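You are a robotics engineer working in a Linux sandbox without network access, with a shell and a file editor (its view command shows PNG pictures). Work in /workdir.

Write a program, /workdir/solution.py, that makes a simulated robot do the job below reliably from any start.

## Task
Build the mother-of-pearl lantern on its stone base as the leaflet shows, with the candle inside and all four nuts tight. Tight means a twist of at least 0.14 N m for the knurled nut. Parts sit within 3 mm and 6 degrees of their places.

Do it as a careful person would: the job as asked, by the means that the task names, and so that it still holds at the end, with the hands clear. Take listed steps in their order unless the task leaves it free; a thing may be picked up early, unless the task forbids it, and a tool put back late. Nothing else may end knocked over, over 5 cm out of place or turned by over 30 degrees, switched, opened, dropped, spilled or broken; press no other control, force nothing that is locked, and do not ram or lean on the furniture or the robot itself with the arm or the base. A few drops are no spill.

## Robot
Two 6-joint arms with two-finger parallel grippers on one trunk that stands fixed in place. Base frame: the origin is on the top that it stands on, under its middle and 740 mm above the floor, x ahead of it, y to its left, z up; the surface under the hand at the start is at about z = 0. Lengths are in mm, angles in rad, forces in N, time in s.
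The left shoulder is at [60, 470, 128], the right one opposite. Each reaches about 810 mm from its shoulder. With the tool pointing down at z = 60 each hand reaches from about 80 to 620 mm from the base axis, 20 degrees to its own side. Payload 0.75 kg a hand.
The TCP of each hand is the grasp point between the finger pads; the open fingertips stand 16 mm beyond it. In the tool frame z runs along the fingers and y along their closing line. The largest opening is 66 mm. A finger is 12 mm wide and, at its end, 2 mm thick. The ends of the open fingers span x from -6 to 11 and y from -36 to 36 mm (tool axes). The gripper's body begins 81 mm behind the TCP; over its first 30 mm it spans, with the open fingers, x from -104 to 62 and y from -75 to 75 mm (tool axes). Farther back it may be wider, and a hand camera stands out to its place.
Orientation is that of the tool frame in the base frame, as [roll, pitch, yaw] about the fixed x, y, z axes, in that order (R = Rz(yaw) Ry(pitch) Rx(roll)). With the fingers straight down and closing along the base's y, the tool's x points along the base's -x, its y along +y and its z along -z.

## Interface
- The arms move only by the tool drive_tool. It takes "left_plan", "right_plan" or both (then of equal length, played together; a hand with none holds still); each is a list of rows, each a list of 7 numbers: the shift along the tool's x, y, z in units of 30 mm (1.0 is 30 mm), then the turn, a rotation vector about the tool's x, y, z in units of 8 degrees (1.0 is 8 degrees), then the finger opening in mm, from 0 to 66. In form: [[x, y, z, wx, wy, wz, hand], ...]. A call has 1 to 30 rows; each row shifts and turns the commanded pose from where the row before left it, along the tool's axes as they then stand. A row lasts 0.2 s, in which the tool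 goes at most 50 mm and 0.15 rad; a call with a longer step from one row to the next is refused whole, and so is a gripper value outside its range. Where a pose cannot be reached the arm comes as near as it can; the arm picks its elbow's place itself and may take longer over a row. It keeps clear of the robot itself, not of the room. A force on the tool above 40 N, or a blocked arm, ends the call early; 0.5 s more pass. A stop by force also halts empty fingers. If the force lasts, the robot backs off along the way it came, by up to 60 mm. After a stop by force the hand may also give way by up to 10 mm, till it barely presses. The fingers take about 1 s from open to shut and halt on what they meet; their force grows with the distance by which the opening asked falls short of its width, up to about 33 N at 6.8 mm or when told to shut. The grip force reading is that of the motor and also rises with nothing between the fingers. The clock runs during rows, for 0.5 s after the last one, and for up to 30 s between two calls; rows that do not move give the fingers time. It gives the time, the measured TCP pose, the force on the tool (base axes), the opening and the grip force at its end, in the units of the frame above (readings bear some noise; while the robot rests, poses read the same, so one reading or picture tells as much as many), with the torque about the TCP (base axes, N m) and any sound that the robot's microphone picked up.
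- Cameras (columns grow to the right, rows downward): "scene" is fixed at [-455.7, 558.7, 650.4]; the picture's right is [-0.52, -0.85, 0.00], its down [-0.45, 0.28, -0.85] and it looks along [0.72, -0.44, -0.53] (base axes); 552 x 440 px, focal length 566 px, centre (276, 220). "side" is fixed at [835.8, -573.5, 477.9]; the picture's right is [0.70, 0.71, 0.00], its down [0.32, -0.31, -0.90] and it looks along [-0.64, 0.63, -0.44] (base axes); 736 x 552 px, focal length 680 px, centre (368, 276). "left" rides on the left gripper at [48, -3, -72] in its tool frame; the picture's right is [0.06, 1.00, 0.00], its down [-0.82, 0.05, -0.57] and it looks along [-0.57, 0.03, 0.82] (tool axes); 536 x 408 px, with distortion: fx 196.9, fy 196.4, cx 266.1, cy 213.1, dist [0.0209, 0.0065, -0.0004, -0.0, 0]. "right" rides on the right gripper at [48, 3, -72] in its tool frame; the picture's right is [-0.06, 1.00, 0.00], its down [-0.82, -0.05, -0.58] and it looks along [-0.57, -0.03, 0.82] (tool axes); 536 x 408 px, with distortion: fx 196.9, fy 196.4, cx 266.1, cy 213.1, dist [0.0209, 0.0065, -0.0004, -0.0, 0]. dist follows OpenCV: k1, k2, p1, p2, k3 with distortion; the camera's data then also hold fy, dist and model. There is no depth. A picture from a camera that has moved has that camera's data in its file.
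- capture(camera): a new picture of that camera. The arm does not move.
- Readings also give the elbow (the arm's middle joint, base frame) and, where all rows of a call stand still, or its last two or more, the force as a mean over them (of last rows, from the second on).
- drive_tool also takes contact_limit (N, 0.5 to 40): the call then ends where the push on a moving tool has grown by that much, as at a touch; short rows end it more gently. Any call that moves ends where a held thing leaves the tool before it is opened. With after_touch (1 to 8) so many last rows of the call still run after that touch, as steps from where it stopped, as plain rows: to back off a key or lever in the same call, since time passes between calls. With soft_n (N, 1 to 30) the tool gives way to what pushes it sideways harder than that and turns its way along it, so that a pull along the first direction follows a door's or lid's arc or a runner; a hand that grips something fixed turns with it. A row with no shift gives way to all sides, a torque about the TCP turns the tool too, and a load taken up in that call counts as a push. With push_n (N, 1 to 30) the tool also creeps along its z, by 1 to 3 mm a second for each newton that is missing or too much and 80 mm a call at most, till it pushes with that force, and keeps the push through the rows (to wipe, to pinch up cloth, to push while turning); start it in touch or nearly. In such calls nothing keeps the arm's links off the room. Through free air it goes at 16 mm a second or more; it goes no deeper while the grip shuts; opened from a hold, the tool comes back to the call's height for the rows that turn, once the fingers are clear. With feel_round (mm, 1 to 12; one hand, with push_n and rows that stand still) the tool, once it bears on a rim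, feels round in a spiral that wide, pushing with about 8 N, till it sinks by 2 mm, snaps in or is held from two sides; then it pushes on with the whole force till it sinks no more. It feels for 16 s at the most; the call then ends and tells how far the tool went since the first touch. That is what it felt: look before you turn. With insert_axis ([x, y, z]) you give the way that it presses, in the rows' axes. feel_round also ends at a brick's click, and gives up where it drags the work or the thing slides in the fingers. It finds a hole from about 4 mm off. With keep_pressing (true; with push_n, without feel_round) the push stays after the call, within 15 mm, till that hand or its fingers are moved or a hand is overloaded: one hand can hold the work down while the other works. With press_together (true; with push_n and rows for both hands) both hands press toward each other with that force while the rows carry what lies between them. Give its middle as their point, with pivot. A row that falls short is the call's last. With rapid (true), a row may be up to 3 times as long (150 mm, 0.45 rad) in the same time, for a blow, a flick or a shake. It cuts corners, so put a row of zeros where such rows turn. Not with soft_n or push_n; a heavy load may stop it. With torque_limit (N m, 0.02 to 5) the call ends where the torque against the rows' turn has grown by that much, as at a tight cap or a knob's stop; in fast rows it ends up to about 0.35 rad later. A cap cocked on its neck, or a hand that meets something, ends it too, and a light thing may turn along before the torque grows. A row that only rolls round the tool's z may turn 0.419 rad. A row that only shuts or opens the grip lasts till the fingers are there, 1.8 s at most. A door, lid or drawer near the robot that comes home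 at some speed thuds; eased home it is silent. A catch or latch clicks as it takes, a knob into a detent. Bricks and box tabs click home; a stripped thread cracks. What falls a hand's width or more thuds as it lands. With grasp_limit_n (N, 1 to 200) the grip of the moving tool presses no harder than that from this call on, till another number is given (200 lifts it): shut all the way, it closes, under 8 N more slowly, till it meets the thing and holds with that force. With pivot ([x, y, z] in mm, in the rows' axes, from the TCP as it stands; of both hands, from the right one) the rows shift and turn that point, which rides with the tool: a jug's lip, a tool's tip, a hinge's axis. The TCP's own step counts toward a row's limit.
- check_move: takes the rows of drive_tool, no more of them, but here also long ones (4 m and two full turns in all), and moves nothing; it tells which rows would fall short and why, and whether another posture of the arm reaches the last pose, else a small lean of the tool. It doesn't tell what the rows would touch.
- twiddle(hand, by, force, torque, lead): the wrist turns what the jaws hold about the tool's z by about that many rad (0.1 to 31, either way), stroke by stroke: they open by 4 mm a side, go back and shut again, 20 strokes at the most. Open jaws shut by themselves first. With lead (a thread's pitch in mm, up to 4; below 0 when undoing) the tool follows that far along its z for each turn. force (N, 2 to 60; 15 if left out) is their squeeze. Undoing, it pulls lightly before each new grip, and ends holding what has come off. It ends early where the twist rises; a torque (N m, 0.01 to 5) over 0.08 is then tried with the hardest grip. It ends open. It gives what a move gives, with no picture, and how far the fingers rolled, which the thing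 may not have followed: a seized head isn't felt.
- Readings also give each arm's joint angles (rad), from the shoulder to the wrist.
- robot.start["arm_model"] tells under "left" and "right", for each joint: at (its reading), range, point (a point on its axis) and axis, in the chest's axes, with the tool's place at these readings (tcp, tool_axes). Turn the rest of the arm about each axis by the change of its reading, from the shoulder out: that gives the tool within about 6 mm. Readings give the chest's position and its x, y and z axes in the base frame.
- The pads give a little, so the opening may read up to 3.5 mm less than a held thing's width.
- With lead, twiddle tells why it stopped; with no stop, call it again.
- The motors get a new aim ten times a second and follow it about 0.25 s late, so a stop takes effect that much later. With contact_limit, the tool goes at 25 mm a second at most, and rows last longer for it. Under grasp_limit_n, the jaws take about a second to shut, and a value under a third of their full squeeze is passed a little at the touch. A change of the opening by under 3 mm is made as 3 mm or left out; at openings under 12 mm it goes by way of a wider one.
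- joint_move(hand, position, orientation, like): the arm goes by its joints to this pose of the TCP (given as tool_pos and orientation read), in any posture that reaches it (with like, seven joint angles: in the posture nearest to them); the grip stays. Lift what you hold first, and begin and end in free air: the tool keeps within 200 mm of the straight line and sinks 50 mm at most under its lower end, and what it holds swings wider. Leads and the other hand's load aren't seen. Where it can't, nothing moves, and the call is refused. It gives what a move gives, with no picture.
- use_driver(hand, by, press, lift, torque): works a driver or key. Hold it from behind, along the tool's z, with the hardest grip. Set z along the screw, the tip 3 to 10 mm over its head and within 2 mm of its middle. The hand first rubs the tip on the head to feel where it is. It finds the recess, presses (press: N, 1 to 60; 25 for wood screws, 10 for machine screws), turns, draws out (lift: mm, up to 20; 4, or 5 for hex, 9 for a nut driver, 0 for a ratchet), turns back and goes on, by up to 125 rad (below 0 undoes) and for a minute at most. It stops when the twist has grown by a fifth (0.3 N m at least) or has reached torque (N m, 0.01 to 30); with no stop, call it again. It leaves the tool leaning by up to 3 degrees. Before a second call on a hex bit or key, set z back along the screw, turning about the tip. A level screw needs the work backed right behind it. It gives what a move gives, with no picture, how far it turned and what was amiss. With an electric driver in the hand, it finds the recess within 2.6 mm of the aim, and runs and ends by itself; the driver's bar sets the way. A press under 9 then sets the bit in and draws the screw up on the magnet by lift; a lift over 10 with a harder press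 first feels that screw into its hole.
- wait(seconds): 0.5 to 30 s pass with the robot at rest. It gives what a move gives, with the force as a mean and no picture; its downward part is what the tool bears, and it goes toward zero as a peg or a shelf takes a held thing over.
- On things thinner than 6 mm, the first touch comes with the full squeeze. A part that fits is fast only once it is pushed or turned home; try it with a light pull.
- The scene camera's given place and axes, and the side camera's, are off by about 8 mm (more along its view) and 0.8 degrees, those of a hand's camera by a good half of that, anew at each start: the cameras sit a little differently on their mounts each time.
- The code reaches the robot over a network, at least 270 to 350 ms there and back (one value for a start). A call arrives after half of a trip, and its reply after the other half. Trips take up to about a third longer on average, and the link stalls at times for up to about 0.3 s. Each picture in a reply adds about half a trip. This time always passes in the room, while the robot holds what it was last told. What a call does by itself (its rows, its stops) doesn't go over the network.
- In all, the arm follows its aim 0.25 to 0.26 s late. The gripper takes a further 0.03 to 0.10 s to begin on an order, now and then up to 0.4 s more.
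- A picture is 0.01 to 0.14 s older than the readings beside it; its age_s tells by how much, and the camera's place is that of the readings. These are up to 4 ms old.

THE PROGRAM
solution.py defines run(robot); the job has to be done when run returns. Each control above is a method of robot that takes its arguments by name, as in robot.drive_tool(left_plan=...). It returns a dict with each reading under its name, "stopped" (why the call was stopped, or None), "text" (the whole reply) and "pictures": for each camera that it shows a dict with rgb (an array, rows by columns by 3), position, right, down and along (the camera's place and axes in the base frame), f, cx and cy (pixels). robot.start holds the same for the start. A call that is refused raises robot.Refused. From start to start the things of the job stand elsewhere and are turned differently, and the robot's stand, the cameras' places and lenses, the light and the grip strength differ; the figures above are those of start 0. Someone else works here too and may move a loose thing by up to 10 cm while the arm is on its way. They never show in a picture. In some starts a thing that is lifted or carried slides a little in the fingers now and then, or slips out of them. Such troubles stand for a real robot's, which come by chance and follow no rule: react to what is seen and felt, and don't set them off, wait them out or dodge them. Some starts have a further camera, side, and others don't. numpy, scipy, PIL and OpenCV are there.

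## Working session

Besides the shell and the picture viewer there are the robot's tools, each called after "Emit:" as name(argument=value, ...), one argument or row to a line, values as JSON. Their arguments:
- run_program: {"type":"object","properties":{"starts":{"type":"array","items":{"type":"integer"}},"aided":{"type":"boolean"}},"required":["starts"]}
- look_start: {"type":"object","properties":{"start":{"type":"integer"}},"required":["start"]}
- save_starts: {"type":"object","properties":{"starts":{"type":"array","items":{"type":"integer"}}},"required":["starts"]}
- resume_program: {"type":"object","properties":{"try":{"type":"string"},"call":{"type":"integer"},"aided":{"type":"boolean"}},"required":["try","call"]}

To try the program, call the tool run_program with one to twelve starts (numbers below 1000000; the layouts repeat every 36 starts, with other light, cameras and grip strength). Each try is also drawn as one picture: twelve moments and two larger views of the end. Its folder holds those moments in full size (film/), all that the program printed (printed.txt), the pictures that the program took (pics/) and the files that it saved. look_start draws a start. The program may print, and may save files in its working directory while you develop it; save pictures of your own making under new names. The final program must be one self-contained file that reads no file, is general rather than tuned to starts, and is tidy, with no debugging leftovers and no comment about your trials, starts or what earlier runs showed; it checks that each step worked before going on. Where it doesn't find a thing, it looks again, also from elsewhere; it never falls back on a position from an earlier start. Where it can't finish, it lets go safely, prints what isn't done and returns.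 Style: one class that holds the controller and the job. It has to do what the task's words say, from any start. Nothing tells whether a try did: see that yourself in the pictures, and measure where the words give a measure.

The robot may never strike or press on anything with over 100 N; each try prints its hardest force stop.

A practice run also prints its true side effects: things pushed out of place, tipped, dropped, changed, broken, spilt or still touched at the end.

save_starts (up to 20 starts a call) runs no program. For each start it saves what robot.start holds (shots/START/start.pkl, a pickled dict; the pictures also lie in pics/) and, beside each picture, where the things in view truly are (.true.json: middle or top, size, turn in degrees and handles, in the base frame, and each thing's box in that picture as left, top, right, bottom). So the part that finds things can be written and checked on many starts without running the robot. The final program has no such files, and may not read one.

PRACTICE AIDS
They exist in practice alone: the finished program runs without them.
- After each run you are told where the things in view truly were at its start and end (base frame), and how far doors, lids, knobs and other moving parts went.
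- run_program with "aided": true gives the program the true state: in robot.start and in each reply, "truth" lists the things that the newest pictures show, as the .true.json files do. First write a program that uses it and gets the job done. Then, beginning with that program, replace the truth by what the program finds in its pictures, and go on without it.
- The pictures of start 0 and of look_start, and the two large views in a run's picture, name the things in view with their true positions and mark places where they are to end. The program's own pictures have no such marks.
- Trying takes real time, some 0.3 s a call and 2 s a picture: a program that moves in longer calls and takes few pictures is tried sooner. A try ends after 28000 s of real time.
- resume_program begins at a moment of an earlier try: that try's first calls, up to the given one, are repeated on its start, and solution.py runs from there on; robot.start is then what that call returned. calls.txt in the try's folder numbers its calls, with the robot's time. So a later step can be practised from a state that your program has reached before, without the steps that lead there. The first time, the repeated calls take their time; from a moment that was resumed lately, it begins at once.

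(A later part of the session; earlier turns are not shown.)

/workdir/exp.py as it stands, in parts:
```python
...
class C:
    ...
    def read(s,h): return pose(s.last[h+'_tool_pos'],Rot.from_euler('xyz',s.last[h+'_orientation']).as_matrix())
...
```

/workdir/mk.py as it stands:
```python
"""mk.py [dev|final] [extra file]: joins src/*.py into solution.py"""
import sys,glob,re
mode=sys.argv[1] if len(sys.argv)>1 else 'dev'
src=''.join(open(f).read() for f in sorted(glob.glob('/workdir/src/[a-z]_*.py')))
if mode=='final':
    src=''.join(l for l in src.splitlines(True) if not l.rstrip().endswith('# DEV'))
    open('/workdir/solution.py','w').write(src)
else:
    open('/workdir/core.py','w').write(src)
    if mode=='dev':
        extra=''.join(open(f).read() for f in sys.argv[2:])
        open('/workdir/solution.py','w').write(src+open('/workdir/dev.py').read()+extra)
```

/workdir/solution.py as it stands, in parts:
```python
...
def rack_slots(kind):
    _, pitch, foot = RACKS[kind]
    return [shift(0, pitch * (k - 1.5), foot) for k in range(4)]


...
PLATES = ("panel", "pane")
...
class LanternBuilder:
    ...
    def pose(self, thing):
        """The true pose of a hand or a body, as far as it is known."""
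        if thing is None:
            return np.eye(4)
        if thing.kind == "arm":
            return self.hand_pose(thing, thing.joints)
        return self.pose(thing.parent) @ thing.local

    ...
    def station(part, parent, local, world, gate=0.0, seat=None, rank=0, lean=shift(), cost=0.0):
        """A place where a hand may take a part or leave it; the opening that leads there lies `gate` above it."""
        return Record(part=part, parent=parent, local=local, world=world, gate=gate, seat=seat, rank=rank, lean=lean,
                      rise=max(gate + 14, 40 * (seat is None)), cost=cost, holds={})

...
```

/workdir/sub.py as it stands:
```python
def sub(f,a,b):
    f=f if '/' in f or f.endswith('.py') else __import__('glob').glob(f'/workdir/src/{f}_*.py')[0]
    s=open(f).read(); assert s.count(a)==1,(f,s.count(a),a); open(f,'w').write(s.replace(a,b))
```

```bash
cd /workdir && python - <<'E'
from sub import sub
sub('d','''    def known(self):
        return [body for body in self.bodies
                if body.local is not None and (body.parent is None or getattr(body.parent, "local", 0) is not None)]
''','''    def is_known(self, thing):
        return thing is None or thing.kind == "arm" or (thing.local is not None and self.is_known(thing.parent))

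    def known(self):
        return [body for body in self.bodies if self.is_known(body)]
''')
sub('h','if part not in self.known()]','if not self.is_known(part)]')
sub('f','''"""Has the free hand look at the plate that an arm is about to lower by some depth; lists that hand if it can."""''','''"""Has the free hand look at the plate that an arm is about to lower by some depth; lists that hand, if any."""''') if False else None
E
python mk.py final; for n in 1288 1379 1406 1463; do sed -n "$((n+2))p" solution.py | cut -c1-130; done; awk 'length>120 {print FNR": "$0}' solution.py
python - <<'E'
import ast
s=open('/workdir/solution.py').read()
t=ast.parse(s)
for n in ast.walk(t):
    if isinstance(n,ast.Compare) and any(isinstance(o,(ast.In,ast.NotIn,ast.Eq,ast.NotEq)) for o in n.ops): print(n.lineno, ast.unparse(n))
    if isinstance(n,ast.Call) and getattr(n.func,'attr','') in ('index','remove','count'): print('CALL',ast.unparse(n))
    if isinstance(n,ast.Call) and getattr(n.func,'id','') in ('sorted','min','max') and len(n.args)==1 and not any(k.arg=='key' for k in n.keywords): print('CALL',ast.unparse(n)[:100])
E
```

```text
        """Has the free hand look at the plate that an arm is about to lower by some depth; lists that hand if it can."""
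                here = self.station(part, None, self.pose(part), world, part.gate, None, part.rank, lean, 1.5 * abs(tip))
                   if part.kind in (("post",) if rack.kind == "post rack" else PLATES) for slot in rack_slots(rack.kind)]
        """The move that brings one of some loose parts on; a seated pane may move to a seat that no loose one gets to."""
1290:         """Has the free hand look at the plate that an arm is about to lower by some depth; lists that hand if it can."""
1381:                 here = self.station(part, None, self.pose(part), world, part.gate, None, part.rank, lean, 1.5 * abs(tip))
1408:                    if part.kind in (("post",) if rack.kind == "post rack" else PLATES) for slot in rack_slots(rack.kind)]
1465:         """The move that brings one of some loose parts on; a seated pane may move to a seat that no loose one gets to."""
141 side == 'right'
585 sides != SHELL
631 cv2.dilate(drawn, np.ones((3, 3))) == 0
647 drawn == search.telling
651 cv2.dilate(drawn, np.ones((3, 3))) == 0
765 thing.kind == 'arm'
1364 (arm.side, id(grasp)) not in station.holds
586 sides[0][:, None] == ANY
587 sides[1][:, None] == ANY
775 thing.kind == 'arm'
797 thing.kind == 'arm'
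920 body.kind == 'nut'
951 arm.held.kind in PLATES
989 body.kind not in PARTS
1007 part.kind not in PARTS
1106 body.kind in PARTS
1326 station.part.kind == 'nut'
CALL min((self.leeway(arm, posture, hand, 8) for posture in joints))
1542 part.kind == 'nut'
CALL max(shares)
1618 part.kind == 'nut'
CALL max(profile)
230 kind == key
CALL max(rates)
673 piece.material == search.telling
714 kind in PARTS
889 attempt == 0
901 edges.owner == index
911 body.kind == kind
1125 'out of reach' in self.reading['text']
1408 part.kind in (('post',) if rack.kind == 'post rack' else PLATES)
1436 part.kind in PLATES
1489 part.kind == 'nut'
1552 part.kind in PLATES
1626 part.kind in PLATES
1703 station.seat == nut.seat
CALL max(rates)
926 len(LOOKS[body.kind][1]) == 1
1400 part.kind == 'nut'
1404 rack.kind in RACKS
1406 part.kind in PLATES
1469 loose[0].kind == 'pane'
1603 part.kind == 'pane'
1777 part.kind == undone[0].kind
266 k % 5 in (0, 4)
1001 body.kind == 'post'
1027 body.kind in PARTS
1332 side == arm.side
1408 rack.kind == 'post rack'
1321 body.kind == part.kind
1321 body.kind in PLATES
1451 part.kind in PLATES
876 body.kind == 'finger'
```

```bash
cd /workdir && python - <<'E'
from sub import sub
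sub('f','"""Has the free hand look at the plate that an arm is about to lower by some depth; lists that hand if it can."""','"""Has the free hand look at the plate that an arm is about to lower by some depth; lists it if it can."""')
sub('g','''                here = self.station(part, None, self.pose(part), world, part.gate, None, part.rank, lean, 1.5 * abs(tip))
''','''                here = self.station(part, None, self.pose(part), world, part.gate, None, part.rank, lean, 1.5 * tip ** 2)
''') if False else None
sub('g','''                here = self.station(part, None, self.pose(part), world, part.gate, None, part.rank, lean, 1.5 * abs(tip))
''','''                here = self.station(part, None, self.pose(part), world, part.gate,
                                    rank=part.rank, lean=lean, cost=1.5 * abs(tip))
''')
sub('g','''                   if part.kind in (("post",) if rack.kind == "post rack" else PLATES) for slot in rack_slots(rack.kind)]''','''                   if part.kind in (("post",) if rack.kind == "post rack" else PLATES)
                   for slot in rack_slots(rack.kind)]''')
sub('g','"""The move that brings one of some loose parts on; a seated pane may move to a seat that no loose one gets to."""','"""The move that brings one of some loose parts on; a seated pane may move to a seat that they do not get to."""')
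E
python mk.py final; awk 'length>120 {print FNR": "$0}' solution.py; python mk.py core; python tmp/fake.py 149 148 > tmp/fake.new 2>&1; diff tmp/fake.ref tmp/fake.new | head -30; diff <(sed 's/[0-9.]* s / /' tmp/disc4.ref) <(sed 's/[0-9.]* s / /' tmp/disc4.new) && echo same
```

```text
1c1
< 024_start148 [342. -99.] ok moves 54 rows 3614 66s
---
> 024_start148 [342. -99.] ok moves 54 rows 3614 64s
same
```

```bash
cd /workdir && rm -rf tmp/src_026 && cp -r src tmp/src_026 && python mk.py dev && python -c "import solution" && echo ok
```

```text
ok
```

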